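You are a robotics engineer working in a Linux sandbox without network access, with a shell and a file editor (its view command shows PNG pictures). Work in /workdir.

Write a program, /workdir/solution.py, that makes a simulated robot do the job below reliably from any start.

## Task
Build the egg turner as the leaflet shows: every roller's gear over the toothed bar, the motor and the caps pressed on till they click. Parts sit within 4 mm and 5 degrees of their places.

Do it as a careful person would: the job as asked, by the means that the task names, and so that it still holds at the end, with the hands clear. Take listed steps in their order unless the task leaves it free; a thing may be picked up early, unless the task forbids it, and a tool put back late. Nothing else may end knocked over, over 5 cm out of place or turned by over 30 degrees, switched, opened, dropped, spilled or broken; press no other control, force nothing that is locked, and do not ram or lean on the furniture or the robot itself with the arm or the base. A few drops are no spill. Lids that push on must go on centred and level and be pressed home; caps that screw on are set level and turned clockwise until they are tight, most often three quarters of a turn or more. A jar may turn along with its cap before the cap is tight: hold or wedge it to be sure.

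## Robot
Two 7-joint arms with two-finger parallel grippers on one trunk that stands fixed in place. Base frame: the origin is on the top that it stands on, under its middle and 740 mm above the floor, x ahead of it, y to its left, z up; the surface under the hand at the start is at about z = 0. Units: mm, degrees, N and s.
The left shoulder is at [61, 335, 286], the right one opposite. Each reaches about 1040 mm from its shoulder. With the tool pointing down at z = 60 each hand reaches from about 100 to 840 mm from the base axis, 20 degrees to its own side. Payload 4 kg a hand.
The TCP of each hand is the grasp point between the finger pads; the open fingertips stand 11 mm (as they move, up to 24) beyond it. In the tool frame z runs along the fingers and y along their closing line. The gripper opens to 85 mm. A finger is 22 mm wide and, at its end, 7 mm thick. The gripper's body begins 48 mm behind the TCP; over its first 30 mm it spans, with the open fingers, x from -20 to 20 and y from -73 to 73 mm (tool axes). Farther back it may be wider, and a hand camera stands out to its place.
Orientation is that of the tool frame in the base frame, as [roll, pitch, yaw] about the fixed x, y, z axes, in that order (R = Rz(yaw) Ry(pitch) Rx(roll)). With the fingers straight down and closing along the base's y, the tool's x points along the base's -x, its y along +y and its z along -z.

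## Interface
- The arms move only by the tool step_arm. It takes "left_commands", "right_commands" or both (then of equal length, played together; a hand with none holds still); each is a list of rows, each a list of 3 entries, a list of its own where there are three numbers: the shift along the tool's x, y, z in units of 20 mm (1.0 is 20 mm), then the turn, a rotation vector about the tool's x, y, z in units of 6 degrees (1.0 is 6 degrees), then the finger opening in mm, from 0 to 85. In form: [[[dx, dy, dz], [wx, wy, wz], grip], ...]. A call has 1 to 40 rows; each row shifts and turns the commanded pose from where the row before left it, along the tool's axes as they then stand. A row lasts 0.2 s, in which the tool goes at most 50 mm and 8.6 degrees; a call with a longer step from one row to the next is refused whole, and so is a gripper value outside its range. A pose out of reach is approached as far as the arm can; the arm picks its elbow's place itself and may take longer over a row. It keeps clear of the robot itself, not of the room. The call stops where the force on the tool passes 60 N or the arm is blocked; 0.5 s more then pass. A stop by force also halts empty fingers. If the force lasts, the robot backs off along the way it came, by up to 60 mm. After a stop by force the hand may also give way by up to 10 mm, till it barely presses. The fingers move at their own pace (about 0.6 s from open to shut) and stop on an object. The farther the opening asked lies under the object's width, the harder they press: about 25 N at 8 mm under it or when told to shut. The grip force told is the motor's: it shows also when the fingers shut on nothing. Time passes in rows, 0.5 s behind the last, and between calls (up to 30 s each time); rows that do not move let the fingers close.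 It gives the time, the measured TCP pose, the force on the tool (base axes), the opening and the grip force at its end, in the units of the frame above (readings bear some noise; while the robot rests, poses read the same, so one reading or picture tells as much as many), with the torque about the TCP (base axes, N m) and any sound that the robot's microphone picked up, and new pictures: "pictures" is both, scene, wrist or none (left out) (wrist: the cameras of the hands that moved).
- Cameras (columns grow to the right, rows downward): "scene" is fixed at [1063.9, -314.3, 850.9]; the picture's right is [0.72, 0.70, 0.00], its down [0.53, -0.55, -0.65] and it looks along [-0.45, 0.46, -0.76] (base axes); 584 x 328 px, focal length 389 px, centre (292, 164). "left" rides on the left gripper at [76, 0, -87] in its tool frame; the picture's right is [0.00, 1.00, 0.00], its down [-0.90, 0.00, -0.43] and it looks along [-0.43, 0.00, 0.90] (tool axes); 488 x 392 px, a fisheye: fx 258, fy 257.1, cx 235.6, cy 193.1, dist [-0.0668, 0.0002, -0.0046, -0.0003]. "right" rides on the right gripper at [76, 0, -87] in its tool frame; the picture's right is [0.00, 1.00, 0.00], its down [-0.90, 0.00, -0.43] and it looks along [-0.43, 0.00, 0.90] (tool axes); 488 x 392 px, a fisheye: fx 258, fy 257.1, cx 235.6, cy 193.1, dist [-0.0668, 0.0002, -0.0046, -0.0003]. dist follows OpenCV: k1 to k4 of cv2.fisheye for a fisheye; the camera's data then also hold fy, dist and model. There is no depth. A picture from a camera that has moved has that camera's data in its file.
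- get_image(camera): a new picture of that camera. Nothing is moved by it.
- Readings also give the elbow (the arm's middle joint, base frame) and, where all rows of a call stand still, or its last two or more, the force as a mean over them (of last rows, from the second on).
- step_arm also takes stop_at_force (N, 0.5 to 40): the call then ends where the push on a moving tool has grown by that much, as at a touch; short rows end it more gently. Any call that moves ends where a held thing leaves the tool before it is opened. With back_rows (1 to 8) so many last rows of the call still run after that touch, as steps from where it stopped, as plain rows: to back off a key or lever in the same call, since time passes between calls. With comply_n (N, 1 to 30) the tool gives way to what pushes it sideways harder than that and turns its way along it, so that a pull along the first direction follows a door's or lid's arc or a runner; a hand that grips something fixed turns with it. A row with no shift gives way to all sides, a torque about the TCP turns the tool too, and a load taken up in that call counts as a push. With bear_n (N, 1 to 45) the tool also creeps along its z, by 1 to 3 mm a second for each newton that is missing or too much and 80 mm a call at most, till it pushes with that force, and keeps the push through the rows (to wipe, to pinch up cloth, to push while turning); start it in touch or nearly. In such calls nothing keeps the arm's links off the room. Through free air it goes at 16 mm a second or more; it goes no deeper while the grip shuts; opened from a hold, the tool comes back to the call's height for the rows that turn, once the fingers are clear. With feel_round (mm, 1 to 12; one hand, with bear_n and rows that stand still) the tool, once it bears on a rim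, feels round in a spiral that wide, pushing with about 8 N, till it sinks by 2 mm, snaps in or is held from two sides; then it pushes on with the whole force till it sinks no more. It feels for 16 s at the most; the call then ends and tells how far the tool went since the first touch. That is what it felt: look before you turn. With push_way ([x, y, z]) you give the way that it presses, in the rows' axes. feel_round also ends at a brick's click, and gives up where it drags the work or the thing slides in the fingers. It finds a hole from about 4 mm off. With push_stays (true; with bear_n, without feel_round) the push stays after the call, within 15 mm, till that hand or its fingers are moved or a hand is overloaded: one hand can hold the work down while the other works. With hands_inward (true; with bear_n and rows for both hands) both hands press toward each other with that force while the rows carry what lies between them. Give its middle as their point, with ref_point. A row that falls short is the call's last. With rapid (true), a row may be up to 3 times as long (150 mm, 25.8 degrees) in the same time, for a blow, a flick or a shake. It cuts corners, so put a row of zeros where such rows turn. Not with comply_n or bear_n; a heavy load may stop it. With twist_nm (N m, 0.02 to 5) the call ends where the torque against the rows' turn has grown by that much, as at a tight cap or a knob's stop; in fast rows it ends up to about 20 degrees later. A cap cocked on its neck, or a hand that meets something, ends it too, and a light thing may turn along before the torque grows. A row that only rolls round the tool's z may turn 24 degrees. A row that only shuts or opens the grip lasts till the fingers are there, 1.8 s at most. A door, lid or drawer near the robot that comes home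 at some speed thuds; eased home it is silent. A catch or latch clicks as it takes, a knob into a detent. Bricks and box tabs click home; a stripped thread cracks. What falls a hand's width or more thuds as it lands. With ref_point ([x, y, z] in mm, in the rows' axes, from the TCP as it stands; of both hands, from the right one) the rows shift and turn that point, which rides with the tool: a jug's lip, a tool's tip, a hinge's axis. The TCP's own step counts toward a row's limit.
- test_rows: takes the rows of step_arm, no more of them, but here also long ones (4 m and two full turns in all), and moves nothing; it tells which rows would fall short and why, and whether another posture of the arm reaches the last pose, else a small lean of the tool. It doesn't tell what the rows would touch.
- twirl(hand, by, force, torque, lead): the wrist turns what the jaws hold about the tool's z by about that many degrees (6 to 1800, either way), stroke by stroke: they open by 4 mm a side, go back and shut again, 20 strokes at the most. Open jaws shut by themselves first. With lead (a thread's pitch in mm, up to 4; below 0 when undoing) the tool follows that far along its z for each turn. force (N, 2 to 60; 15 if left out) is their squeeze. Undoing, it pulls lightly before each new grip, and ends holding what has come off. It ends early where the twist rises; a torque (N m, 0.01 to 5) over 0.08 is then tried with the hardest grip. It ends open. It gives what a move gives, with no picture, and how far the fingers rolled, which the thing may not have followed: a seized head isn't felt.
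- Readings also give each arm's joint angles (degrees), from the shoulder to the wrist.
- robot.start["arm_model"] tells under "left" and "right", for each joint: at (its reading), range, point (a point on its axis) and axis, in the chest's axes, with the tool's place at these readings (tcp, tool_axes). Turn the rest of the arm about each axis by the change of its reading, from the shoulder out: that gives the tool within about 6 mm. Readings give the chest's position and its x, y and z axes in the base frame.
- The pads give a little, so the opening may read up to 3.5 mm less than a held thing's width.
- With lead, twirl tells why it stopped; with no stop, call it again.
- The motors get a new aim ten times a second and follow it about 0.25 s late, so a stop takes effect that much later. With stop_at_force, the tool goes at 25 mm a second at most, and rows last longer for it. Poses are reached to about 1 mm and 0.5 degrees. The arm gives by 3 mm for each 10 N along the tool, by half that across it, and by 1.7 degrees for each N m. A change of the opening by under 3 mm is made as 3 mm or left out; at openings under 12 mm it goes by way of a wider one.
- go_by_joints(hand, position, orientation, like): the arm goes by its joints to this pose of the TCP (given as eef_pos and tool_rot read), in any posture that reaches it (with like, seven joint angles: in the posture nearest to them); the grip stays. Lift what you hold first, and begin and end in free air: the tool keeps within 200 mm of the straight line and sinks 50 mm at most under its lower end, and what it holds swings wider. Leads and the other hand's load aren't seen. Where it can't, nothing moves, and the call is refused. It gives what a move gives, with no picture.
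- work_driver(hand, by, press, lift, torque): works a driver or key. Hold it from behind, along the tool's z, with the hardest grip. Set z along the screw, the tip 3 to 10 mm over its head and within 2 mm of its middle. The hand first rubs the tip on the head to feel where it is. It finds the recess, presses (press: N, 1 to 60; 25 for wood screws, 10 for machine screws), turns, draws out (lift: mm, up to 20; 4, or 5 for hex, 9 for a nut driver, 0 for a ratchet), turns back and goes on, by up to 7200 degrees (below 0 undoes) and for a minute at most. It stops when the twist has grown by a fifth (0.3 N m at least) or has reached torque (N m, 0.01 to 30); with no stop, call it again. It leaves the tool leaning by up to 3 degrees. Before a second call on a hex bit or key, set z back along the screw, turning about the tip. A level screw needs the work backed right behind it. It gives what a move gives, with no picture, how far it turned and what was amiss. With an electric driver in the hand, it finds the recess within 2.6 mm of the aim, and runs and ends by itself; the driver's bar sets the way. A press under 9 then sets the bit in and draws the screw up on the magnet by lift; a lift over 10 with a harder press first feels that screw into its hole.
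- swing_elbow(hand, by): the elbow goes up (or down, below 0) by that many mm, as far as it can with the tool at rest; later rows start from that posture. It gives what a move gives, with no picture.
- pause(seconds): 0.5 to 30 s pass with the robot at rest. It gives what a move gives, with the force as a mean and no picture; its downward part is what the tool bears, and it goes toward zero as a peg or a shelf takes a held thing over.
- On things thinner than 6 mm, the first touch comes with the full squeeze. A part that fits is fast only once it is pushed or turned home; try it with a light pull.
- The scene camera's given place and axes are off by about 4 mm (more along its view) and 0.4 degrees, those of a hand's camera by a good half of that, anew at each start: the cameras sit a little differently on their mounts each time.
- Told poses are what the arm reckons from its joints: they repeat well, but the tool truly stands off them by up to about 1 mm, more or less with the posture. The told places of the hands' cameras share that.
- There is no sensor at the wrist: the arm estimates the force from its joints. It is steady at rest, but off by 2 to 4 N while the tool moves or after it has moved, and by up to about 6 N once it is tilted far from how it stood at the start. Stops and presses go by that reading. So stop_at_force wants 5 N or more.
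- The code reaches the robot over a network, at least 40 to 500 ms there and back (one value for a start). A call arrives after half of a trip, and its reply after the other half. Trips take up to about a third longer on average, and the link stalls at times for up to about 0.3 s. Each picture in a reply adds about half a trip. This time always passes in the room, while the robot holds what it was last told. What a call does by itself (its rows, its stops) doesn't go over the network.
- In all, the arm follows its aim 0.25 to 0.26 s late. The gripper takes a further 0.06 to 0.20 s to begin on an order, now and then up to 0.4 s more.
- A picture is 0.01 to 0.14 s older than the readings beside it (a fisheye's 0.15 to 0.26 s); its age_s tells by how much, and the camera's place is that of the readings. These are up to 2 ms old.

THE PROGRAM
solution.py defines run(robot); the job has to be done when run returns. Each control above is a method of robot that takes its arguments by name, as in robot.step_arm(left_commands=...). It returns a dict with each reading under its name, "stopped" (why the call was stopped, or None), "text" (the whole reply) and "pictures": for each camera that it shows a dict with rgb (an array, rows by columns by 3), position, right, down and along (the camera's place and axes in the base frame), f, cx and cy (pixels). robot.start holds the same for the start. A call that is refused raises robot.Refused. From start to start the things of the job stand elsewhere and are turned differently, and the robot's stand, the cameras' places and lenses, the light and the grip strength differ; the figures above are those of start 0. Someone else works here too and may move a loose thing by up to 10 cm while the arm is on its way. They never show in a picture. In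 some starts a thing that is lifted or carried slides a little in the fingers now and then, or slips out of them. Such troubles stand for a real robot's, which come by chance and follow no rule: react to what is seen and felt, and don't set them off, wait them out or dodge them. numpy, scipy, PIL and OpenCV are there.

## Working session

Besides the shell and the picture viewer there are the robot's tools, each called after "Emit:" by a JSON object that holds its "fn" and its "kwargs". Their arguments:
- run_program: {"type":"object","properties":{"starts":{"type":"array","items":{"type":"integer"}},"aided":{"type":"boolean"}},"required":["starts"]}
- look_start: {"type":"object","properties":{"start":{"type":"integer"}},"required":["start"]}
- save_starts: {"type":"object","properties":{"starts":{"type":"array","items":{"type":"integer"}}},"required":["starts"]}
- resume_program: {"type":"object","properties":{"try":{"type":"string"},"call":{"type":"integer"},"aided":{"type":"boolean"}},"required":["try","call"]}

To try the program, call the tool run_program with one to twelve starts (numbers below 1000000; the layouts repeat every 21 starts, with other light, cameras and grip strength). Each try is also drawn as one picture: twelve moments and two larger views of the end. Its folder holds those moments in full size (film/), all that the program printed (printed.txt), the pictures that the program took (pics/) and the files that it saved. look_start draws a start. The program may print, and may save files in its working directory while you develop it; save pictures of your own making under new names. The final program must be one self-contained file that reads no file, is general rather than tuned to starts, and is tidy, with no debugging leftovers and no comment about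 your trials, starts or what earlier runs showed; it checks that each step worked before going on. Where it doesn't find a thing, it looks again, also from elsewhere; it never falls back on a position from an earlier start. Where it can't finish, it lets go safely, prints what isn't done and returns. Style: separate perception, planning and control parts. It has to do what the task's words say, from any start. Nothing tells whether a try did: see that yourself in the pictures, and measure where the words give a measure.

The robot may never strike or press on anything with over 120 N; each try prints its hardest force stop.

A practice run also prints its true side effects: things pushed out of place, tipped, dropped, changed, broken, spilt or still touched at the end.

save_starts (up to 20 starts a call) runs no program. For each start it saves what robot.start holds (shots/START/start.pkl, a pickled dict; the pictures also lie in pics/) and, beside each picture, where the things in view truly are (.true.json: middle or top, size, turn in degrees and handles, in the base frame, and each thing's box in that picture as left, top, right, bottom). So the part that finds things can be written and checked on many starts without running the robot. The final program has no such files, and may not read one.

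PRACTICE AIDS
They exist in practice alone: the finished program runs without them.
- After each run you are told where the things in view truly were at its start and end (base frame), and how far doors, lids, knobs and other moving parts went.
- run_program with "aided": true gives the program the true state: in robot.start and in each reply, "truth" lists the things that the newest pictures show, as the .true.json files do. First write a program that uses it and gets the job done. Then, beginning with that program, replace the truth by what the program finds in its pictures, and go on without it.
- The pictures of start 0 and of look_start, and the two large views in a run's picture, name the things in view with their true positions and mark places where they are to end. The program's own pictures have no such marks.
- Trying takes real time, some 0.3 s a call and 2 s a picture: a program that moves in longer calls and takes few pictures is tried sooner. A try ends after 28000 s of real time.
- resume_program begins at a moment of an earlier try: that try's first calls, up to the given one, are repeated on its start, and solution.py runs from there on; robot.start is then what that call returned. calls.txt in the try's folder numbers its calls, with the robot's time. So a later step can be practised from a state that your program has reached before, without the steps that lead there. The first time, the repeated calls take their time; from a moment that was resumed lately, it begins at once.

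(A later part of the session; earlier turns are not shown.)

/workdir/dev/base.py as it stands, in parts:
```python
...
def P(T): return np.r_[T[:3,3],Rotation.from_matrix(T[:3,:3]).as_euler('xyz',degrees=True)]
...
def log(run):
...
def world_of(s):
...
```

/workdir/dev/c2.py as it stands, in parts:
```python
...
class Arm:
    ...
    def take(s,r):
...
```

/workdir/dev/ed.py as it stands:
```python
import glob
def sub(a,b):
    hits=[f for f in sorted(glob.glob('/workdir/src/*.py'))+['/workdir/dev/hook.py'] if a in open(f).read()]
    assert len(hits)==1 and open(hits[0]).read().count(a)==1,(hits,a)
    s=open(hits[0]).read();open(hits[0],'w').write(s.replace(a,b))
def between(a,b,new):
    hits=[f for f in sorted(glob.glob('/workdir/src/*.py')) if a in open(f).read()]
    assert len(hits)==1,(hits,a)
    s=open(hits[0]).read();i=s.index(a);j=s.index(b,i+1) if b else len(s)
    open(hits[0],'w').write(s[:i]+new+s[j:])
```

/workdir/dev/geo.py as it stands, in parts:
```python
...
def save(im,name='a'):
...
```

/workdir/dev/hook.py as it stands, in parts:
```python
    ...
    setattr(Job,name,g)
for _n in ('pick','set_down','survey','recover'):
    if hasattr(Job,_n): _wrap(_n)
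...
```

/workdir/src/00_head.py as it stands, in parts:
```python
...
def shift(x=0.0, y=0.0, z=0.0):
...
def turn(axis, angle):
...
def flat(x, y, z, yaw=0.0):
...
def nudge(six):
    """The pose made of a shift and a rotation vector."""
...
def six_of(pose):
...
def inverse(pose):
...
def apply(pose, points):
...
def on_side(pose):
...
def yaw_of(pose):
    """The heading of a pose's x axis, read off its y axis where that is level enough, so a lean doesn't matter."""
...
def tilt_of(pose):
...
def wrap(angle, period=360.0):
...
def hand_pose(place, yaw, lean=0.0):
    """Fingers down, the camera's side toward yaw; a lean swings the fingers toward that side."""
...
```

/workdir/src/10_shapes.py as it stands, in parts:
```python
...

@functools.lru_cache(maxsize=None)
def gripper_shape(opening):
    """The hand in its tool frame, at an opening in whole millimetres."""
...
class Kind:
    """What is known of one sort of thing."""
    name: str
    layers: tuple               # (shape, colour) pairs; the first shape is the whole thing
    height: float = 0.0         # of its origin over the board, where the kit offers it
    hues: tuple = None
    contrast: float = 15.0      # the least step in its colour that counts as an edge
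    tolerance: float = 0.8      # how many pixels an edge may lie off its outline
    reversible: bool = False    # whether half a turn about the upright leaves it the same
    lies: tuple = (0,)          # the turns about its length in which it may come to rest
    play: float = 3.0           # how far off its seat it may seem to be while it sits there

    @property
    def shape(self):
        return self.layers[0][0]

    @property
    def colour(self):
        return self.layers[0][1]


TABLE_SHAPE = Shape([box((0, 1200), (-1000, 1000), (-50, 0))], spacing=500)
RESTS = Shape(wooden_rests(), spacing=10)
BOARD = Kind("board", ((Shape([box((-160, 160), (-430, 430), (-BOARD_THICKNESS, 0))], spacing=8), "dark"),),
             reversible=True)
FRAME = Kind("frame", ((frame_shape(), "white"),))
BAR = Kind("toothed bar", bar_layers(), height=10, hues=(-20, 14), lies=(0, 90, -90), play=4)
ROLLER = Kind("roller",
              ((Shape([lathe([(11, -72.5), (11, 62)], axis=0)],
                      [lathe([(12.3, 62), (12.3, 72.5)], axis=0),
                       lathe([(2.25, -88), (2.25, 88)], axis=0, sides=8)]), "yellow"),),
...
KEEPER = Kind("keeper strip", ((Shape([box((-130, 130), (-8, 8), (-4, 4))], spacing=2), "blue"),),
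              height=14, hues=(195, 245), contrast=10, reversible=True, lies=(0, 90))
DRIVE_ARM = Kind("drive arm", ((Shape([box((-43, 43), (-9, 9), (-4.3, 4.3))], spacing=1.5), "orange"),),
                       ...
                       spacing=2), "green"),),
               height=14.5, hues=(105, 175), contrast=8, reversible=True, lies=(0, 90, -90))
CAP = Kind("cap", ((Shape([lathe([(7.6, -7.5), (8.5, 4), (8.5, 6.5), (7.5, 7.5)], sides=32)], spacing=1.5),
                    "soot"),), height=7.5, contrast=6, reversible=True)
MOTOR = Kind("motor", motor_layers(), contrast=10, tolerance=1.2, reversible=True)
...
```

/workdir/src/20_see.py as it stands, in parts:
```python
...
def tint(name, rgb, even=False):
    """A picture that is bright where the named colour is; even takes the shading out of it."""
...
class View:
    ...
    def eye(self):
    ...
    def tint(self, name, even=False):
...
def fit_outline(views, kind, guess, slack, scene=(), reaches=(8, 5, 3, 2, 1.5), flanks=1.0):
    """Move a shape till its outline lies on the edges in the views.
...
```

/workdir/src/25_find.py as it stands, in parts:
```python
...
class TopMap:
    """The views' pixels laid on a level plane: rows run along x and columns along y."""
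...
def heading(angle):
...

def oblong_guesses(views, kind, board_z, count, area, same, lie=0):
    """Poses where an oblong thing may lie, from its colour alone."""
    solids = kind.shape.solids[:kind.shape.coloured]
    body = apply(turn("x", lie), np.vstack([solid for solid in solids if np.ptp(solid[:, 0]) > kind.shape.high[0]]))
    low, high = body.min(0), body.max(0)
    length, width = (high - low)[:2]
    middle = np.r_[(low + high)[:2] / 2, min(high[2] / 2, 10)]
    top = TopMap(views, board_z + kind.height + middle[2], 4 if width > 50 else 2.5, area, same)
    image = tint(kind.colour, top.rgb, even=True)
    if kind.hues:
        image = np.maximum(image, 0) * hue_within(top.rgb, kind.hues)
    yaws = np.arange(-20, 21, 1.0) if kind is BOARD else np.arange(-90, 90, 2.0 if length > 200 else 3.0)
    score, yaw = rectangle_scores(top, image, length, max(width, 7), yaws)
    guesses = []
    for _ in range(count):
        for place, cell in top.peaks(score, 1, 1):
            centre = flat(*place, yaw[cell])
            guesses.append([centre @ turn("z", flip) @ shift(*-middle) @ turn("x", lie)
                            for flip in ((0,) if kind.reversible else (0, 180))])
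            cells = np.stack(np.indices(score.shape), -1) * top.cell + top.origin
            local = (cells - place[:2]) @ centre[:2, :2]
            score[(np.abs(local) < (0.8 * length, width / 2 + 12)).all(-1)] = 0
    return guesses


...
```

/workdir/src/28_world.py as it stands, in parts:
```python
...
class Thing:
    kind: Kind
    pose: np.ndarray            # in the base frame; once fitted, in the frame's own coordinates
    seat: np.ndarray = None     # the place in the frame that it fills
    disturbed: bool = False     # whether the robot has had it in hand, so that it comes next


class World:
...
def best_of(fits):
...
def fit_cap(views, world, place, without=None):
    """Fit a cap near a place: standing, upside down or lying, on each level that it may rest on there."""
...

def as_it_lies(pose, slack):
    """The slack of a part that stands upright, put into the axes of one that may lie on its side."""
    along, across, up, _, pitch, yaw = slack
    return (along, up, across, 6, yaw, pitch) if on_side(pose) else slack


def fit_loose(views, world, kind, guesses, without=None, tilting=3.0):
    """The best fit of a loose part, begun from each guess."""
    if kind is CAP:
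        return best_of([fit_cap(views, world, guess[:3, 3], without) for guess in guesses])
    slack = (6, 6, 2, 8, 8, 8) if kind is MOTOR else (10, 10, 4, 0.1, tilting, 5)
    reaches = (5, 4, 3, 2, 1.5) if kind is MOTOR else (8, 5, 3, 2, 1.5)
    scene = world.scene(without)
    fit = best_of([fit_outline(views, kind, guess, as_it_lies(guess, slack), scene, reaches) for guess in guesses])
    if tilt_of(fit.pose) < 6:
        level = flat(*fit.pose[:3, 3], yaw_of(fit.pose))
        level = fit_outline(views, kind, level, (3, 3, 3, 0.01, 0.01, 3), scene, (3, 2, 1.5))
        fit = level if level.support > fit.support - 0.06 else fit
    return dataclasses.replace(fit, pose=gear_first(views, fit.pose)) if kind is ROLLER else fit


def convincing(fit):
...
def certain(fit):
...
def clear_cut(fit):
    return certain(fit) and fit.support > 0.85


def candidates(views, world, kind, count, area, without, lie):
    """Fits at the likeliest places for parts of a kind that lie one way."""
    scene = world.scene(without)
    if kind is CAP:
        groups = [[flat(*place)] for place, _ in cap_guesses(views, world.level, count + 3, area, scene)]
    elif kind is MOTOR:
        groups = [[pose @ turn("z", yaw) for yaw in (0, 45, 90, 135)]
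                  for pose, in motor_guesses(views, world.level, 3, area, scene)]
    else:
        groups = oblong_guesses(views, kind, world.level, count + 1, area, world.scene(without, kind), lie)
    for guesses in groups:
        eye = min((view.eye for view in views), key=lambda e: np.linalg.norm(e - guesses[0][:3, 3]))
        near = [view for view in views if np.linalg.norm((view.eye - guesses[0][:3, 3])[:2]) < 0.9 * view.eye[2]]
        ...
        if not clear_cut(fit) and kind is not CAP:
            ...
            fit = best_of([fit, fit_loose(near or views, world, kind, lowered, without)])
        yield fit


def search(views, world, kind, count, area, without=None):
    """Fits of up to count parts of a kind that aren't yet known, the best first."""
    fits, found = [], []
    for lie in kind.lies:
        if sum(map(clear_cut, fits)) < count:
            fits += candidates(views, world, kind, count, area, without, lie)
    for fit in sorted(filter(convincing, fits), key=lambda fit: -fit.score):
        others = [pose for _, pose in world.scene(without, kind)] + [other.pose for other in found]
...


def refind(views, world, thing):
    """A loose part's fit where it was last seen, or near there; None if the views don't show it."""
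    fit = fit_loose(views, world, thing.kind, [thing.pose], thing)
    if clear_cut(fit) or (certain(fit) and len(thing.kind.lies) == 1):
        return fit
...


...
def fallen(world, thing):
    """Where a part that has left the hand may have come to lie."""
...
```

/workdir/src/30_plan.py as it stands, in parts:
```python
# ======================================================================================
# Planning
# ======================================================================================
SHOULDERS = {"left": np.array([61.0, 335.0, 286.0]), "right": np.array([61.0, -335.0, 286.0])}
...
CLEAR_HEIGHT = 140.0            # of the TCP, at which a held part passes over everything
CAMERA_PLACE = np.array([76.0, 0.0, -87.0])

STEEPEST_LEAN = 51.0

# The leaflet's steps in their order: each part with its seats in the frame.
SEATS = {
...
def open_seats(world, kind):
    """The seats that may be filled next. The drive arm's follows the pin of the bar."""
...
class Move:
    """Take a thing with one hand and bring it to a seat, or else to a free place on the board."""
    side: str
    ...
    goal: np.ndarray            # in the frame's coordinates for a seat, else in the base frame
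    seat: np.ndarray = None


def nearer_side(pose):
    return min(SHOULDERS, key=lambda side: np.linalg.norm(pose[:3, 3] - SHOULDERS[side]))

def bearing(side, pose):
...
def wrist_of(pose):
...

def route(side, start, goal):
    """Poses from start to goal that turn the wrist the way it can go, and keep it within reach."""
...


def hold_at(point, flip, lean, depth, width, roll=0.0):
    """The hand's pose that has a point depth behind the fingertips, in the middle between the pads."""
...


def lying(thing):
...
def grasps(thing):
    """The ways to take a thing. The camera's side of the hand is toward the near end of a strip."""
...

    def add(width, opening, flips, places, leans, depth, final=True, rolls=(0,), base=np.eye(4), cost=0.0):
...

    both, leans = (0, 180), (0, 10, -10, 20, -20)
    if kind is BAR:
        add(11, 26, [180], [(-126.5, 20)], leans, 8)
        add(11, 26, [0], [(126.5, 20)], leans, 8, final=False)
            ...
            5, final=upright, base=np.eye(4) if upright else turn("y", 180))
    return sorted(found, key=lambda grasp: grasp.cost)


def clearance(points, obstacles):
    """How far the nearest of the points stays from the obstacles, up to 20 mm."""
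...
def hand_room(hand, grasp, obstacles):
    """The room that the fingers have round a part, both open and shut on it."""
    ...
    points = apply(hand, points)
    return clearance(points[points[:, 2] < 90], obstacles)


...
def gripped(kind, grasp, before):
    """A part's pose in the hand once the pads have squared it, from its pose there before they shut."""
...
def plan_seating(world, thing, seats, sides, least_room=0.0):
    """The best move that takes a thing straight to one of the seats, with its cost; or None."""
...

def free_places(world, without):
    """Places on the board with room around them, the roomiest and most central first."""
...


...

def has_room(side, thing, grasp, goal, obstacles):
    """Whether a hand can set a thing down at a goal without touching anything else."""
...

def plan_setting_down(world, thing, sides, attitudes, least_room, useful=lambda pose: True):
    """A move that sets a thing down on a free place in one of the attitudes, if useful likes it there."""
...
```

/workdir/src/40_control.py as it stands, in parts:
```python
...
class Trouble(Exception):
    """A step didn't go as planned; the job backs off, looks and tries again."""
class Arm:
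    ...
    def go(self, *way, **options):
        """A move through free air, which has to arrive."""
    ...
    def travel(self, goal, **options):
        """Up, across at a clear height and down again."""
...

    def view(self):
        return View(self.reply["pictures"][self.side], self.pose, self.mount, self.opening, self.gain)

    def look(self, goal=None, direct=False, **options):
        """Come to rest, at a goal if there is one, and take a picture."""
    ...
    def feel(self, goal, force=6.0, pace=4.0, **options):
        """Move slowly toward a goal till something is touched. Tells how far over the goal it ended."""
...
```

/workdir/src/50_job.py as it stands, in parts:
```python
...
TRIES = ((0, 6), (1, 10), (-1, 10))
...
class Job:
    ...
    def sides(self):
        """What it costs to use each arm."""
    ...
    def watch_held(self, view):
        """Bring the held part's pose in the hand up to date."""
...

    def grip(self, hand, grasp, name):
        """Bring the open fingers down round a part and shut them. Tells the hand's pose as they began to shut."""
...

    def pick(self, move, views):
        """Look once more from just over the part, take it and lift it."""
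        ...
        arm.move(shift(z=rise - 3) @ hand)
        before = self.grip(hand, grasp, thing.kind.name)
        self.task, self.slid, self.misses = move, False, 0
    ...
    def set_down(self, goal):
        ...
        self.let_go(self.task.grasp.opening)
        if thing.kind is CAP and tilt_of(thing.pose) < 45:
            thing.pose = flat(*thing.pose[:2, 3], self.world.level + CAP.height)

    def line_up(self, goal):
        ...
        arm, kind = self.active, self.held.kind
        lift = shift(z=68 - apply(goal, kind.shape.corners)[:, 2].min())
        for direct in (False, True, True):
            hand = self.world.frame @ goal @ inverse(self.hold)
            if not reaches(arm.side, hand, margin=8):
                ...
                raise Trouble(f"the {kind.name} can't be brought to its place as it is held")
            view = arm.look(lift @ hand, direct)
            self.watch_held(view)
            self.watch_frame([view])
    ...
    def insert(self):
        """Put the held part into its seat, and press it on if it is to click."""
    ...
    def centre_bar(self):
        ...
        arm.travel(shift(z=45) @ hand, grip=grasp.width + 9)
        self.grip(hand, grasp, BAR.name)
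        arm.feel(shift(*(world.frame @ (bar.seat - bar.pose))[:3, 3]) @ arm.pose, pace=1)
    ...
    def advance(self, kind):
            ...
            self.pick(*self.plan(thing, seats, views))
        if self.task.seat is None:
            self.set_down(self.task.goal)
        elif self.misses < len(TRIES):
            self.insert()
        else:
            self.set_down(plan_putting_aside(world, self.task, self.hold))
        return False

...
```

View /workdir/v/a.png

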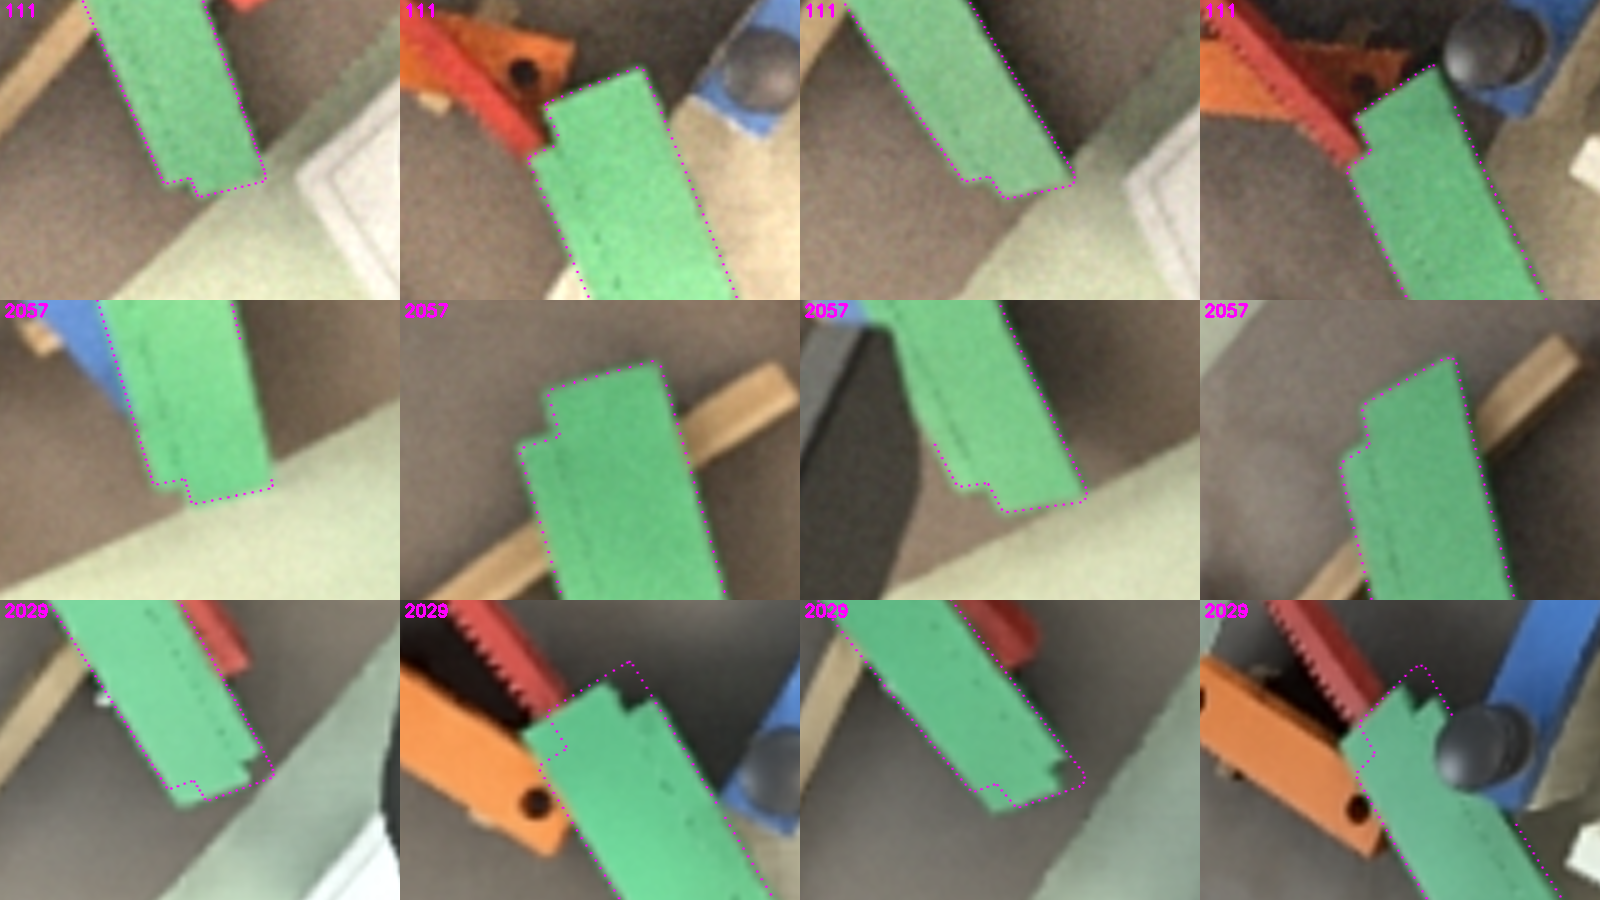

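```bash
cd /workdir/dev; cat > e.py <<'E'
from ed import *
sub("""    lies: tuple = (0,)          # the turns about its length in which it may come to rest
""","""    topples: bool = False       # whether it is a strip that may come to lie on its side
""")
sub("lies=(0, 90, -90), play=4)","topples=True, play=4)")
sub("contrast=10, reversible=True, lies=(0, 90))","contrast=10, reversible=True, topples=True)")
sub("reversible=True, lies=(0, 90))","reversible=True, topples=True)")
sub("reversible=True, lies=(0, 90, -90))","reversible=True, topples=True)")
between('def oblong_guesses(','    image = tint(kind.colour','''def oblong_guesses(views, kind, board_z, count, area, same, rolls=(0,)):
    """Poses where an oblong thing may lie, from its colour alone; rolls are turns about its length."""
    solids = kind.shape.solids[:kind.shape.coloured]
    body = np.vstack([solid for solid in solids if np.ptp(solid[:, 0]) > kind.shape.high[0]])
    length, width, _ = np.ptp(apply(turn("x", rolls[0]), body), axis=0)
    middle = (body.min(0) + body.max(0)) / 2
    top = TopMap(views, board_z + kind.height + middle[2], 4 if width > 50 else 2.5, area, same)
''')
sub('''turn("z", flip) @ shift(*-middle) @ turn("x", lie)
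                            for flip in ((0,) if kind.reversible else (0, 180))])''','''turn("z", flip) @ turn("x", roll) @ shift(*-middle)
                            for flip in ((0,) if kind.reversible else (0, 180)) for roll in rolls])''')
between('def as_it_lies(','    return dataclasses.replace(fit, pose=gear_first','''def as_it_lies(pose, slack):
    """A slack along, across and up, and in roll, pitch and yaw, put into the axes of a part that may be on its side."""
    return np.take(slack, (0, 2, 1, 3, 5, 4)) if on_side(pose) else slack


def fit_loose(views, world, kind, guesses, without=None, tilting=3.0):
    """The best fit of a loose part, begun from each guess. A level fit is preferred."""
    if kind is CAP:
        return best_of([fit_cap(views, world, guess[:3, 3], without) for guess in guesses])
    slack = (6, 6, 2, 8, 8, 8) if kind is MOTOR else (10, 10, 4, 3 if on_side(guesses[0]) else 0.1, tilting, 5)
    reaches = (5, 4, 3, 2, 1.5) if kind is MOTOR else (8, 5, 3, 2, 1.5)
    scene = world.scene(without)
    fit = best_of([fit_outline(views, kind, guess, as_it_lies(guess, slack), scene, reaches) for guess in guesses])
    level = flat(*fit.pose[:3, 3], yaw_of(fit.pose)) @ turn("x", 90 * round(fit.pose[2, 1]))
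    if np.linalg.norm(six_of(inverse(level) @ fit.pose)) < (8 if on_side(level) else 6):
        level = fit_outline(views, kind, level, as_it_lies(level, (3, 3, 3, 0.01, 0.01, 3)), scene, (3, 2, 1.5))
        fit = level if level.support > fit.support - 0.06 else fit
''')
sub('''def candidates(views, world, kind, count, area, without, lie):
    """Fits at the likeliest places for parts of a kind that lie one way."""''','''def candidates(views, world, kind, count, area, without, rolls=(0,)):
    """Fits at the likeliest places for parts of a kind."""''')
sub("world.scene(without, kind), lie)","world.scene(without, kind), rolls)")
sub('''    fits, found = [], []
    for lie in kind.lies:
        if sum(map(clear_cut, fits)) < count:
            fits += candidates(views, world, kind, count, area, without, lie)
''','''    fits, found = list(candidates(views, world, kind, count, area, without)), []
    if kind.topples and sum(map(clear_cut, fits)) < count:
        fits += candidates(views, world, kind, count, area, without, rolls=(90, -90))
''')
sub("(certain(fit) and len(thing.kind.lies) == 1)","(certain(fit) and not thing.kind.topples)")
sub("    return certain(fit) and fit.support > 0.85\n","    return certain(fit) and fit.support > 0.85 and fit.ends > 0.7\n")

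# ---- planning
sub('''    """Take a thing with one hand and bring it to a seat, or else to a free place on the board."""''','''    """Take a thing with one hand and bring it to a seat, to a free place or to the other hand."""''')
sub('''    seat: np.ndarray = None


def nearer_side''','''    seat: np.ndarray = None
    onward: "Move" = None       # the other hand's move, which takes the thing over at the goal


def nearer_side''')
sub('''STEEPEST_LEAN = 51.0
''','''STEEPEST_LEAN = 51.0
MEETING_PLACE = (590.0, 0.0, 140.0)     # where a part goes from hand to hand
''')
sub('''CAMERA_PLACE = np.array([76.0, 0.0, -87.0])

''','''CAMERA_PLACE = np.array([76.0, 0.0, -87.0])
''')
between('def route(','def hold_at(','''def route(side, start, goal, via=()):
    """Poses from start to goal, over some (x, y) places, that turn the wrist the way it can go."""
    yaws = [bearing(side, p) + wrap(yaw_of(p) - bearing(side, p)) for p in (start, goal)]
    tilts = [six_of(inverse(hand_pose(p[:3, 3], yaw)) @ p) for p, yaw in zip((start, goal), yaws)]
    turning = abs(yaws[1] - yaws[0]) + np.linalg.norm(tilts[1] - tilts[0])
    places = np.array([start[:2, 3], *via, goal[:2, 3]])
    marks = np.r_[0, np.cumsum(np.linalg.norm(np.diff(places, axis=0), axis=1))]
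    count = int(np.ceil(max(turning / 7.5, np.hypot(marks[-1], goal[2, 3] - start[2, 3]) / 36, 1)))
    poses = []
    for share in np.arange(1, count + 1) / count:
        def mix(a, b):
            return a + (b - a) * share
        pose = hand_pose((0, 0, mix(start[2, 3], goal[2, 3])), mix(*yaws)) @ nudge(mix(*tilts))
        detour = [np.interp(share * marks[-1], marks, c) for c in places.T] - mix(places[0], places[-1])
        poses.append(shift(*((mix(wrist_of(start), wrist_of(goal)) - wrist_of(pose))[:2] + detour)) @ pose)
    return poses


def low_route(world, side, start, goal, hanging):
    """Poses that carry a small part round the frame and no higher than need be, so that a fall does little harm.

    hanging is how far the part reaches down under the TCP.
    """
    def cost(poses):
        local = apply(inverse(world.frame), [pose[:3, 3] for pose in poses])
        over_frame = (np.abs(local[:, :2]) < (142, 100)).all(1).sum()
        return len(poses) + 5 * over_frame + 100 * sum(not reaches(side, pose, margin=8) for pose in poses)

    corners = apply(world.frame, [(x, y, 0) for x in (-168, 168) for y in (-128, 98)])[:, :2]
    vias = [via for count in (0, 1, 2) for via in itertools.permutations(corners, count)]
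    poses = [start] + min((route(side, start, goal, via) for via in vias), key=cost)
    points = np.vstack([apply(pose, shape.skin) for shape, pose in world.scene()])
    loose = max([world.level + 18] + [apply(t.pose, t.kind.shape.corners)[:, 2].max() for t in world.loose])
    tops = [points[np.linalg.norm(points[:, :2] - p[:2, 3], axis=1) < 55, 2].max(initial=loose) for p in poses]
    heights = maximum_filter1d(tops, 3) + 12 + hanging
    return [shift(z=height - pose[2, 3]) @ pose for pose, height in zip(poses, heights)] + [goal]


''')
sub('''    if kind is BAR:
        add(11, 26, [180]''','''    side_up = turn("x", -np.copysign(90, thing.pose[2, 1]))
    if kind is BAR and lying(thing):
        add(24, 34, (90, 270), [(0, 0)], (35, -35, 25, -25, 45, -45), 4, final=False,
            base=shift(126.5, 0, 14) @ side_up)
    elif kind.topples and lying(thing):
        length, thickness, width = kind.shape.high - kind.shape.low
        along = min(45, length / 2 - 14)
        for depth in (thickness / 2 + 3, thickness / 2 - 0.7):
            add(width, width + 12, both, [(along, 0), (-along, 0)], leans, depth, final=False, base=side_up,
                cost=-depth)
    elif kind is BAR:
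        add(11, 26, [180]''')
sub("    return clearance(points[points[:, 2] < 90], obstacles)","    return clearance(points[points[:, 2] < 100], obstacles)")
between('def free_places(','def has_room(','''def free_spots(world, thing, attitudes):
    """Places with room around them, each in every attitude: the strips' rack, then the roomiest on the board."""
    scene, places = world.scene(thing), []
    for x, y in itertools.product(range(-120, 121, 30), range(-400, 401, 20)):
        place = apply(world.board, (x, y, 0))
        ring = np.array([np.r_[place[:2] + r * heading(a), world.level + 5]
                         for r in (0, 20, 40) for a in range(0, 360, 45)])
        room = clearance(ring, scene)
        if room > 2:
            places.append((np.hypot(x + 20, (y + 30) / 3) / 20 - room, np.r_[place[:2], world.level]))
    places = [place for _, place in sorted(places, key=lambda item: item[0])[:40]]
    rack = [np.r_[apply(world.board, (0, y, 0))[:2], world.level + 10] for y in range(200, 321, 15)]
    across = [a for a in attitudes if abs(a[0, 0]) > 0.99 and thing.kind.shape.high[0] > 100]
    return [*itertools.product(rack, across), *itertools.product(places, attitudes)]


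def set_down_pose(thing, grasp, place, attitude):
    """The part's pose when it, or else a fingertip, has just come down to a place."""
    corners = np.vstack([thing.kind.shape.corners, apply(grasp.hold, gripper_shape(int(grasp.width)).corners)])
    heights = apply(attitude, corners)[:, 2]
    own = heights[:len(thing.kind.shape.corners)].min()
    lowest = min(own, heights.min() - 0.5)
    return shift(*place) @ shift(z=-lowest) @ attitude if own - lowest < 3.5 else None


''')
between('def plan_setting_down(','# ======================================================================================\n# Control' if False else None,'''def takes(world, thing, sides, least_room, suits=lambda grasp: True):
    """The dozen best pairs of a hand and a suitable grasp with which a thing can be taken where it lies."""
    obstacles = world.obstacles(thing)
    pairs = sorted(itertools.product(sides, grasps(thing)), key=lambda pair: sides[pair[0]] + pair[1].cost)
    good = ((side, grasp) for side, grasp in pairs if reaches(side, thing.pose @ grasp.hold) and suits(grasp)
            and hand_room(thing.pose @ grasp.hold, grasp, obstacles) > least_room)
    return list(itertools.islice(good, 12))


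@contextlib.contextmanager
def supposing(thing, pose):
    was, thing.pose = thing.pose, pose
    try:
        yield
    finally:
        thing.pose = was


def all_round(thing, attitude):
    """An attitude at every heading, those that turn the thing least first."""
    attitudes = [turn("z", yaw) @ attitude for yaw in range(-180, 180, 30)]
    return sorted(attitudes, key=lambda a: -np.trace(a[:3, :3].T @ thing.pose[:3, :3]))


def plan_setting_down(world, thing, sides, attitude, least_room, useful=lambda: True):
    """A move that sets a thing down on a free place in an attitude, if it is of use there."""
    def suits(grasp):
        return (180 - tilt_of(attitude @ grasp.hold) <= STEEPEST_LEAN
                and set_down_pose(thing, grasp, (0, 0, 0), attitude) is not None)

    obstacles, verdicts, ways = world.obstacles(thing), {}, takes(world, thing, sides, least_room, suits)
    spots = free_spots(world, thing, all_round(thing, attitude)) if ways else []
    for (side, grasp), (number, spot) in itertools.product(ways, enumerate(spots)):
        goal = set_down_pose(thing, grasp, *spot)
        if has_room(side, thing, grasp, goal, obstacles):
            if number not in verdicts:
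                with supposing(thing, goal):
                    verdicts[number] = useful()
            if verdicts[number]:
                return Move(side, thing, grasp, goal)
    return None


def plan_tipping(world, thing, sides, least_room):
    """A move that tips a cap or the bar by most of a quarter turn toward standing; its weight does the rest."""
    if thing.kind is BAR:
        attitude = turn("x", np.copysign(15, thing.pose[2, 1]))
    else:
        attitude = turn("y", 17 if lying(thing) else 107)
    return plan_setting_down(world, thing, sides, attitude, least_room)


def plan_handing_over(world, thing, seats, sides, least_room):
    """A move for a strip on its side: one hand turns it half way up, and the other takes it from there."""
    half_up, onwards = turn("x", np.copysign(44, thing.pose[2, 1])), {}
    yaws = (0, 180, 25, -25, 155, -155, 45, -45, 135, -135)
    for (side, grasp), yaw in itertools.product(takes(world, thing, sides, least_room), yaws):
        meeting, other = flat(*MEETING_PLACE, yaw) @ half_up, next(s for s in SHOULDERS if s != side)
        hand = meeting @ grasp.hold
        if not reaches(side, hand) or hand[1, 2] * SHOULDERS[side][1] > 0:
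            continue
        if yaw not in onwards:
            with supposing(thing, meeting):
                onwards[yaw] = plan_move(world, thing, seats, {other: 0.0})
        onward = onwards[yaw]
        if onward and onward.side == other and abs(onward.grasp.hold[0, 3] - grasp.hold[0, 3]) > 44:
            return Move(side, thing, grasp, meeting, onward=onward)
    return None


def plan_putting_aside(world, move, hold):
    """Where to set down a part that is held badly; failing a free place, where it was taken."""
    thing, obstacles = move.thing, world.obstacles()
    grasp = dataclasses.replace(move.grasp, hold=inverse(hold))
    for spot in free_spots(world, thing, all_round(thing, np.eye(4))) if move.onward is None else ():
        goal = set_down_pose(thing, grasp, *spot)
        if goal is not None and has_room(move.side, thing, grasp, goal, obstacles):
            return goal
    return thing.pose


def plan_move(world, thing, seats, sides):
    """The next move for a thing: to a seat, or else one that brings it nearer to that; or None."""
    def direct(hands, least_room):
        if tilt_of(thing.pose) > 45 and thing.kind in (CAP, BAR):
            return plan_tipping(world, thing, hands, least_room)
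        if lying(thing) and thing.kind.topples:
            return plan_handing_over(world, thing, seats, hands, least_room)
        seating = plan_seating(world, thing, seats, hands, least_room)
        return seating and seating[1]

    def useful():
        return direct(dict.fromkeys(SHOULDERS, 0.0), 0.3) is not None

    if thing.kind is CAP:
        attitude = turn("y", 90 * round(tilt_of(thing.pose) / 90))
    else:
        attitude = turn("x", np.copysign(90, thing.pose[2, 1]) * lying(thing))
    for least_room in (0.3, -2.5):
        move = direct(sides, least_room) or plan_setting_down(world, thing, sides, attitude, least_room, useful)
        if move:
            return move
    return None
''')

# ---- job
between('    def grip(self, hand, grasp, name):','    def pick(','''    def grip(self, arm, hand, grasp, name):
        """Bring an arm's open fingers round a part and shut them. Tells the hand's pose as they began to shut."""
        if arm.feel(hand) > 2.5:
            raise Trouble(f"the fingers met something over the {name}")
        before = arm.pose
        arm.move(grip=0, still=1)
        if not grasp.width - 4.5 < arm.opening < grasp.width + 3:
            arm.move(grip=max(grasp.opening, arm.opening + 6), still=1)
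            raise Trouble(f"the fingers didn't shut on the {name}")
        return before

''')
sub("before = self.grip(hand, grasp, thing.kind.name)","before = self.grip(arm, hand, grasp, thing.kind.name)")
sub("self.grip(hand, grasp, BAR.name)","self.grip(arm, hand, grasp, BAR.name)")
sub('''        if thing.kind is CAP and tilt_of(thing.pose) < 45:
            thing.pose = flat(*thing.pose[:2, 3], self.world.level + CAP.height)
''','''        if tilt_of(thing.pose) < 45:
            thing.pose = fallen(self.world, thing)

    def hand_over(self):
        """Hold the part out to the other hand, and let go of it once that has it."""
        giver, move, onward = self.active, self.task, self.task.onward
        taker, kind = self.arms[onward.side], move.thing.kind
        self.watch_held(giver.look(move.goal @ inverse(self.hold)))
        part, back = giver.pose @ self.hold, shift(z=-45)
        hand = part @ onward.grasp.hold
        try:
            taker.travel(hand @ back, grip=onward.grasp.opening + 6)
            before = self.grip(taker, hand, onward.grasp, kind.name)
        except Trouble:
            taker.withdraw(back)
            raise
        giver.move(grip=move.grasp.opening, still=1)
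        self.active, self.task, self.slid, self.misses = taker, onward, True, 0
        self.taken = self.hold = gripped(kind, onward.grasp, inverse(before) @ part)
        giver.withdraw(back)
''')
sub('''    def view(self):
''','''    def withdraw(self, back):
        """Draw the fingers back in the tool's own axes, and go aside."""
        self.move(self.pose @ back, pace=8)
        self.travel(self.park_pose)

    def view(self):
''')
sub('''        lift = shift(z=68 - apply(goal, kind.shape.corners)[:, 2].min())
        for direct in (False, True, True):
''','''        lift = shift(z=68 - apply(goal, kind.shape.corners)[:, 2].min())
        for arrived in (False, True, True):
''')
sub('''            view = arm.look(lift @ hand, direct)
''','''            if kind in (CAP, MOTOR) and not arrived:
                hanging = (lift @ hand)[2, 3] - self.world.frame[2, 3] - 68
                arm.go(*low_route(self.world, arm.side, arm.pose, lift @ hand, hanging))
            view = arm.look(lift @ hand, direct=arrived or kind in (CAP, MOTOR))
''')
sub('''        if self.task.seat is None:
            self.set_down(self.task.goal)
        elif self.misses < len(TRIES):
            self.insert()
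        else:
            self.set_down(plan_putting_aside(world, self.task, self.hold))
''','''        if self.misses >= len(TRIES):
            self.set_down(plan_putting_aside(world, self.task, self.hold))
        elif self.task.onward:
            self.hand_over()
        elif self.task.seat is None:
            self.set_down(self.task.goal)
        else:
            self.insert()
''')
sub("'pick','set_down',","'pick','set_down','hand_over',")
E
python e.py; tail -c 300 ../src/30_plan.py; cat > t.py <<'E'
from base import *
import re,sys
for word in ('bar','divider','keeper'):
  for s in (111,105,108,2005,2057,2029):
    r='020_start%d'%s;L=log(r);txt=open(f'/workdir/runs/{r}/printed.txt').read().split('\n')
    for i,l in enumerate(txt):
        if 'DROP' in l and word in l:
            v=int(re.search(r' v(\d+)',txt[i+2]).group(1));V=L['views'][v]
            w=world_of(V['state']);th=w.loose[-1];views=[L['views'][v+k]['view'] for k in (0,1)]
            for t in w.fitted: t.seat=t.pose
            t=time.time();fit=refind(views,w,th)
            if fit is None: print(s,v,word,'none');continue
            c=apply(fit.pose,(th.kind.shape.low+th.kind.shape.high)/2)
            T=min([t for t in V['truth'] if word in t['name']],key=lambda t:np.linalg.norm(t['centre']-c))
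            print(s,v,word,'%.2f/%.2f'%(fit.support,fit.ends),np.round(c-T['centre'],1),'yaw %.0f tilt %.0f/%d %.0fs'%(yaw_of(fit.pose),tilt_of(fit.pose),T['tilt'],time.time()-t),end=' | ')
            th.pose=fit.pose;t=time.time();m=plan_move(w,th,open_seats(w,th.kind),{'left':0,'right':1.5})
            def d(m): return '%s c%.1f lean %.0f %s %s'%(m.side,m.grasp.cost,180-tilt_of(m.thing.pose@m.grasp.hold),'seat' if m.seat is not None else 'to',np.round(P(m.goal)[[0,1,2,5]]))
            print(m and d(m),m and m.onward and d(m.onward),'%.1fs'%(time.time()-t))
E
python t.py | cut -c1-230
```

```text
 90))
    else:
        attitude = turn("x", np.copysign(90, thing.pose[2, 1]) * lying(thing))
    for least_room in (0.3, -2.5):
        move = direct(sides, least_room) or plan_setting_down(world, thing, sides, attitude, least_room, useful)
        if move:
            return move
    return None
111 15 bar 0.81/0.80 [ 0.4  1.4 -1.1] yaw 165 tilt 88/90 4s | left c7.1 lean 24 to [581. 380.  22.   0.] None 0.3s
105 15 bar 0.83/0.82 [ 0.4  0.7 -1. ] yaw 161 tilt 90/90 4s | left c3.1 lean 25 to [581. 380.  22.   0.] None 0.2s
108 15 bar 0.94/0.82 [-0.1  0.3 -1.2] yaw 166 tilt 90/90 5s | left c3.1 lean 25 to [630. 345.  21. 180.] None 0.2s
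2005 15 bar 0.95/0.83 [2.4 0.8 1.2] yaw -180 tilt 0/0 0s | left c0.0 lean 0 seat [25. 68.  3.  0.] None 0.0s
2005 18 bar 0.69/0.73 [-1.   2.5  0.2] yaw 165 tilt 88/90 5s | left c3.1 lean 23 to [580. 395.  21. 180.] None 0.2s
2057 15 bar 0.94/0.85 [ 0.8  0.6 -3. ] yaw 174 tilt 90/90 4s | left c3.1 lean 25 to [582. 395.  20. 180.] None 0.2s
2029 15 bar 0.87/0.81 [1.5 0.5 1.9] yaw 153 tilt 90/100 4s | left c4.4 lean 35 to [581. 380.  24.   0.] None 0.4s
111 178 divider 0.94/0.98 [ 0.2 -0.3  0. ] yaw -34 tilt 85/89 3s | left c-2.5 lean 15 to [590.   0. 140.  25.] right c0.0 lean 85 seat [ 0. 20. 50.  0.] 0.1s
111 187 divider 0.97/0.85 [-0.7 -0.6  0.7] yaw -0 tilt 0/0 1s | left c0.0 lean 0 seat [  0.  20.  50. 180.] None 0.0s
105 188 divider 0.99/1.00 [-0.2  0.3  0.3] yaw -12 tilt 0/0 1s | left c0.0 lean 0 seat [  0.  20.  50. 180.] None 0.0s
105 193 divider 0.99/1.00 [-0.1  0.9 -0.1] yaw -12 tilt 0/0 0s | left c0.0 lean 0 seat [  0.  20.  50. 180.] None 0.0s
108 196 divider 1.00/1.00 [-0.   0.1 -0.9] yaw -0 tilt 0/0 1s | left c0.0 lean 0 seat [  0.  20.  50. 180.] None 0.0s
108 201 divider 0.94/1.00 [ 0.4  0.2 -0.7] yaw 0 tilt 0/0 1s | left c0.0 lean 0 seat [  0.  20.  50. 180.] None 0.0s
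2005 213 divider 0.85/0.40 [ 1.5 -0.5  0.6] yaw -59 tilt 95/106 3s | left c-5.0 lean 13 to [590.   0. 140.  25.] right c0.0 lean 95 seat [ 0. 20. 50.  0.] 0.0s
2005 221 divider 0.95/0.97 [-0.7 -0.2  0.6] yaw -0 tilt 0/0 1s | left c0.0 lean 0 seat [  0.  20.  50. 180.] None 0.0s
2057 190 divider 0.96/0.94 [ 0.7  0.1 -0.7] yaw -20 tilt 89/95 2s | left c-3.8 lean 9 to [582. 380.  24.   0.] None 0.2s
2057 196 divider none
2029 187 divider 0.99/1.00 [ 0.4  1.  -0.7] yaw -0 tilt 0/0 1s | left c0.0 lean 0 seat [  0.  20.  50. 180.] None 0.0s
2029 192 divider 0.98/1.00 [ 2.5 -0.2  0.3] yaw -32 tilt 95/94 3s | left c-5.0 lean 5 to [ 590.    0.  140. -155.] right c0.0 lean 95 seat [  0.  20.  50. 180.] 0.0s
111 104 keeper 0.99/1.00 [-0.3  0.5  0.2] yaw 0 tilt 0/0 0s | left c0.0 lean 0 seat [  0.  82.  37. 180.] None 0.0s
111 107 keeper 1.00/1.00 [ 0.4  0.3 -0.6] yaw -1 tilt 0/0 1s | left c0.0 lean 0 seat [  0.  82.  37. 180.] None 0.0s
105 104 keeper 0.99/1.00 [0.  0.7 0.2] yaw 7 tilt 0/0 1s | left c0.0 lean 0 seat [  0.  82.  37. 180.] None 0.0s
105 109 keeper 0.99/1.00 [0.6 0.2 0.4] yaw 3 tilt 0/0 1s | left c0.0 lean 0 seat [  0.  82.  37. 180.] None 0.0s
108 115 keeper 0.82/0.88 [ 2.6  1.4 -3.6] yaw -14 tilt 0/6 2s | left c0.0 lean 0 seat [  0.  82.  37. 180.] None 0.1s
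2005 100 keeper 0.97/0.97 [-0.2  0.6  0.9] yaw -0 tilt 0/0 1s | left c0.0 lean 0 seat [  0.  82.  37. 180.] None 0.0s
2005 105 keeper 0.97/0.96 [-0.7  0.4  2.4] yaw 0 tilt 0/0 0s | left c0.0 lean 0 seat [  0.  82.  37. 180.] None 0.0s
2057 113 keeper 0.87/0.98 [ 2.2  0.7 -1.8] yaw -11 tilt 2/9 1s | left c1.2 lean 8 seat [  0.  82.  37. 180.] None 0.1s
2029 92 keeper 1.00/1.00 [0.1 0.3 1.2] yaw -3 tilt 0/0 0s | left c0.0 lean 0 seat [  0.  82.  37. 180.] None 0.0s
2029 95 keeper 1.00/1.00 [ 1.6 -0.1  0.2] yaw -15 tilt 0/0 1s | left c0.0 lean 0 seat [  0.  82.  37. 180.] None 0.0s
```

```bash
cd /workdir/dev; cat > e.py <<'E'
from ed import *
sub('''        return self.layers[0][1]
''','''        return self.layers[0][1]

    @property
    def body(self):
        """The corners of the coloured solids that make up most of its length."""
        solids = self.shape.solids[:self.shape.coloured]
        return np.vstack([solid for solid in solids if np.ptp(solid[:, 0]) > self.shape.high[0]])

    @property
    def middle(self):
        return (self.body.min(0) + self.body.max(0)) / 2
''')
between('def oblong_guesses(','    image = tint(kind.colour','''def ways_round(kind, pose):
    """The poses that put an oblong thing's body in the same place as this one."""
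    turns = itertools.product((0,) if kind.reversible else (0, 180), (0, 180) if on_side(pose) else (0,))
    return [pose @ flat(*kind.middle, yaw) @ turn("x", roll) @ shift(*-kind.middle) for yaw, roll in turns]


def oblong_guesses(views, kind, board_z, count, area, same, roll=0):
    """Poses where an oblong thing may lie, from its colour alone; roll is its turn about its length."""
    length, width, _ = np.ptp(apply(turn("x", roll), kind.body), axis=0)
    top = TopMap(views, board_z + kind.height + kind.middle[2], 4 if width > 50 else 2.5, area, same)
''')
between('''            guesses.append([centre @ turn("z", flip)''','''            cells = np.stack''','''            guesses.append(ways_round(kind, centre @ turn("x", roll) @ shift(*-kind.middle)))
''')
sub("count, area, without, rolls=(0,)):","count, area, without, roll=0):")
sub("world.scene(without, kind), rolls)","world.scene(without, kind), roll)")
sub("rolls=(90, -90))","roll=90)")
sub('''        yield fit
''','''        if roll and convincing(fit):
            fit = best_of([fit, fit_loose(near or views, world, kind, ways_round(kind, fit.pose), without)])
        yield fit
''')
sub('''so that it comes next
''','''so that it comes next
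    covered: float = np.inf     # where along its length the other hand holds it
''')
sub("    return sorted(found, key=lambda grasp: grasp.cost)","    free = [grasp for grasp in found if abs(grasp.hold[0, 3] - thing.covered) > 44]\n    return sorted(free, key=lambda grasp: grasp.cost)")
between('def plan_tipping(','def plan_putting_aside(','''def plan_handing_over(world, thing, seats, sides, least_room):
    """A move for a strip on its side: one hand turns it half way up, and the other takes it from there."""
    @functools.cache
    def onward(taker, yaw, covered):
        return plan_move(world, Thing(thing.kind, meeting(yaw), covered=covered), seats, {taker: 0.0})

    def meeting(yaw):
        return flat(*MEETING_PLACE, yaw) @ turn("x", np.copysign(44, thing.pose[2, 1]))

    yaws = (0, 180, 25, -25, 155, -155, 45, -45, 135, -135)
    for (side, grasp), yaw in itertools.product(takes(world, thing, sides, least_room), yaws):
        hand = meeting(yaw) @ grasp.hold
        from_own_side = hand[1, 2] * SHOULDERS[side][1] < 0
        if from_own_side and reaches(side, hand):
            move = onward("right" if side == "left" else "left", yaw, round(grasp.hold[0, 3]))
            if move:
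                return Move(side, thing, grasp, meeting(yaw), onward=dataclasses.replace(move, thing=thing))
    return None


''')
between('def plan_move(','    def useful():','''def plan_move(world, thing, seats, sides):
    """The next move for a thing: to a seat, or else one that brings it nearer to that; or None.

    A cap or the bar that has toppled is tipped by most of a quarter turn; its weight does the rest.
    """
    def direct(hands, least_room):
        if thing.kind is CAP and tilt_of(thing.pose) > 45:
            return plan_setting_down(world, thing, hands, turn("y", 17 if lying(thing) else 107), least_room)
        if thing.kind is BAR and lying(thing):
            return plan_setting_down(world, thing, hands, turn("x", roll / 6), least_room, useful)
        if thing.kind.topples and lying(thing):
            return plan_handing_over(world, thing, seats, hands, least_room)
        seating = plan_seating(world, thing, seats, hands, least_room)
        return seating and seating[1]

''')
sub('''    if thing.kind is CAP:
        attitude = turn("y", 90 * round(tilt_of(thing.pose) / 90))
    else:
        attitude = turn("x", np.copysign(90, thing.pose[2, 1]) * lying(thing))
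''','''    roll = np.copysign(90, thing.pose[2, 1]) * lying(thing)
    attitude = turn("y", 90 * round(tilt_of(thing.pose) / 90)) if thing.kind is CAP else turn("x", roll)
''')
sub("functools.lru_cache(maxsize=None)","functools.cache")
E
python e.py; python --version; python t.py | grep -v "tilt 0/0" | cut -c1-230; cat > t2.py <<'E'
from base import *
im=np.full((760,520,3),255,np.uint8)
def px(p): return (int(p[0]-330),int(520-p[1]))
for s in (100,102,104,106,108,110):
    L=log('014_start%d'%s)
    for i,V in enumerate(L['views']):
        st=V['state']
        if st['held'] in('cap','motor') and V['who'][1]=='line_up' and L['views'][i-1]['who'][1]=='pick':
            w=world_of(st);start=[c for c in L['calls'][:V['call']] if c['who']=='go<pick'][-1]['pose'];t=time.time()
            way=low_route(w,V['side'],start,V['hand'],V['hand'][2,3]-w.frame[2,3]-68)
            print(s,st['held'],V['side'],len(way),'%.1fs'%(time.time()-t),[int(p[2,3]) for p in way],sum(not reaches(V['side'],p,8) for p in way))
            d=np.array([530,150,0])-w.frame[:3,3]
            cv2.polylines(im,[np.array([px(p[:3,3]+d) for p in way])],False,(200,0,0) if st['held']=='cap' else (0,0,220),1,cv2.LINE_AA)
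cv2.rectangle(im,px((440,20)),px((620,280)),(0,0,0));save(im)
E
python t2.py | cut -c1-200
```

```text
Python 3.13.15
111 15 bar 0.81/0.81 [ 0.3  1.5 -1.1] yaw 165 tilt 88/90 5s | left c7.1 lean 23 to [581. 395.  22. 180.] None 0.3s
105 15 bar 0.83/0.82 [ 0.4  0.7 -1. ] yaw 161 tilt 90/90 5s | left c3.1 lean 25 to [581. 395.  22. 180.] None 0.2s
108 15 bar 0.94/0.82 [-0.1  0.3 -1.2] yaw 166 tilt 90/90 6s | left c3.1 lean 25 to [630. 345.  21. 180.] None 0.2s
2005 18 bar 0.69/0.71 [-0.9  2.6  0.4] yaw 165 tilt 86/90 5s | left c3.1 lean 22 to [580. 395.  21. 180.] None 0.2s
2057 15 bar 0.94/0.85 [ 0.8  0.6 -3. ] yaw 174 tilt 90/90 4s | left c3.1 lean 25 to [582. 395.  20. 180.] None 0.2s
2029 15 bar 0.87/0.81 [1.5 0.5 1.9] yaw 153 tilt 90/100 5s | left c4.4 lean 35 to [581. 380.  24.   0.] None 0.4s
111 178 divider 0.94/0.98 [ 0.1 -0.2  0. ] yaw -34 tilt 84/89 3s | left c-2.5 lean 16 to [590.   0. 140.  25.] right c0.0 lean 84 seat [ 0. 20. 50.  0.] 0.1s
2005 213 divider 0.94/0.92 [0.7 0.4 0.5] yaw -59 tilt 99/106 3s | left c-5.0 lean 16 to [590.   0. 140. -25.] right c0.0 lean 99 seat [  0.  20.  50. 180.] 0.0s
2057 190 divider 0.96/0.95 [ 1.  -0.  -0.6] yaw -20 tilt 89/95 3s | left c-5.0 lean 2 to [590.   0. 140. -25.] right c0.0 lean 89 seat [  0.  20.  50. 180.] 0.0s
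2057 196 divider none
2029 192 divider 0.98/1.00 [ 2.5 -0.2  0.3] yaw -32 tilt 95/94 3s | left c-5.0 lean 5 to [ 590.    0.  140. -155.] right c0.0 lean 95 seat [  0.  20.  50. 180.] 0.0s
108 115 keeper 0.82/0.88 [ 2.6  1.4 -3.6] yaw -14 tilt 0/6 3s | left c0.0 lean 0 seat [  0.  82.  37. 180.] None 0.1s
2057 113 keeper 0.87/0.98 [ 2.2  0.7 -1.8] yaw -11 tilt 2/9 1s | left c1.2 lean 8 seat [  0.  82.  37. 180.] None 0.1s
```

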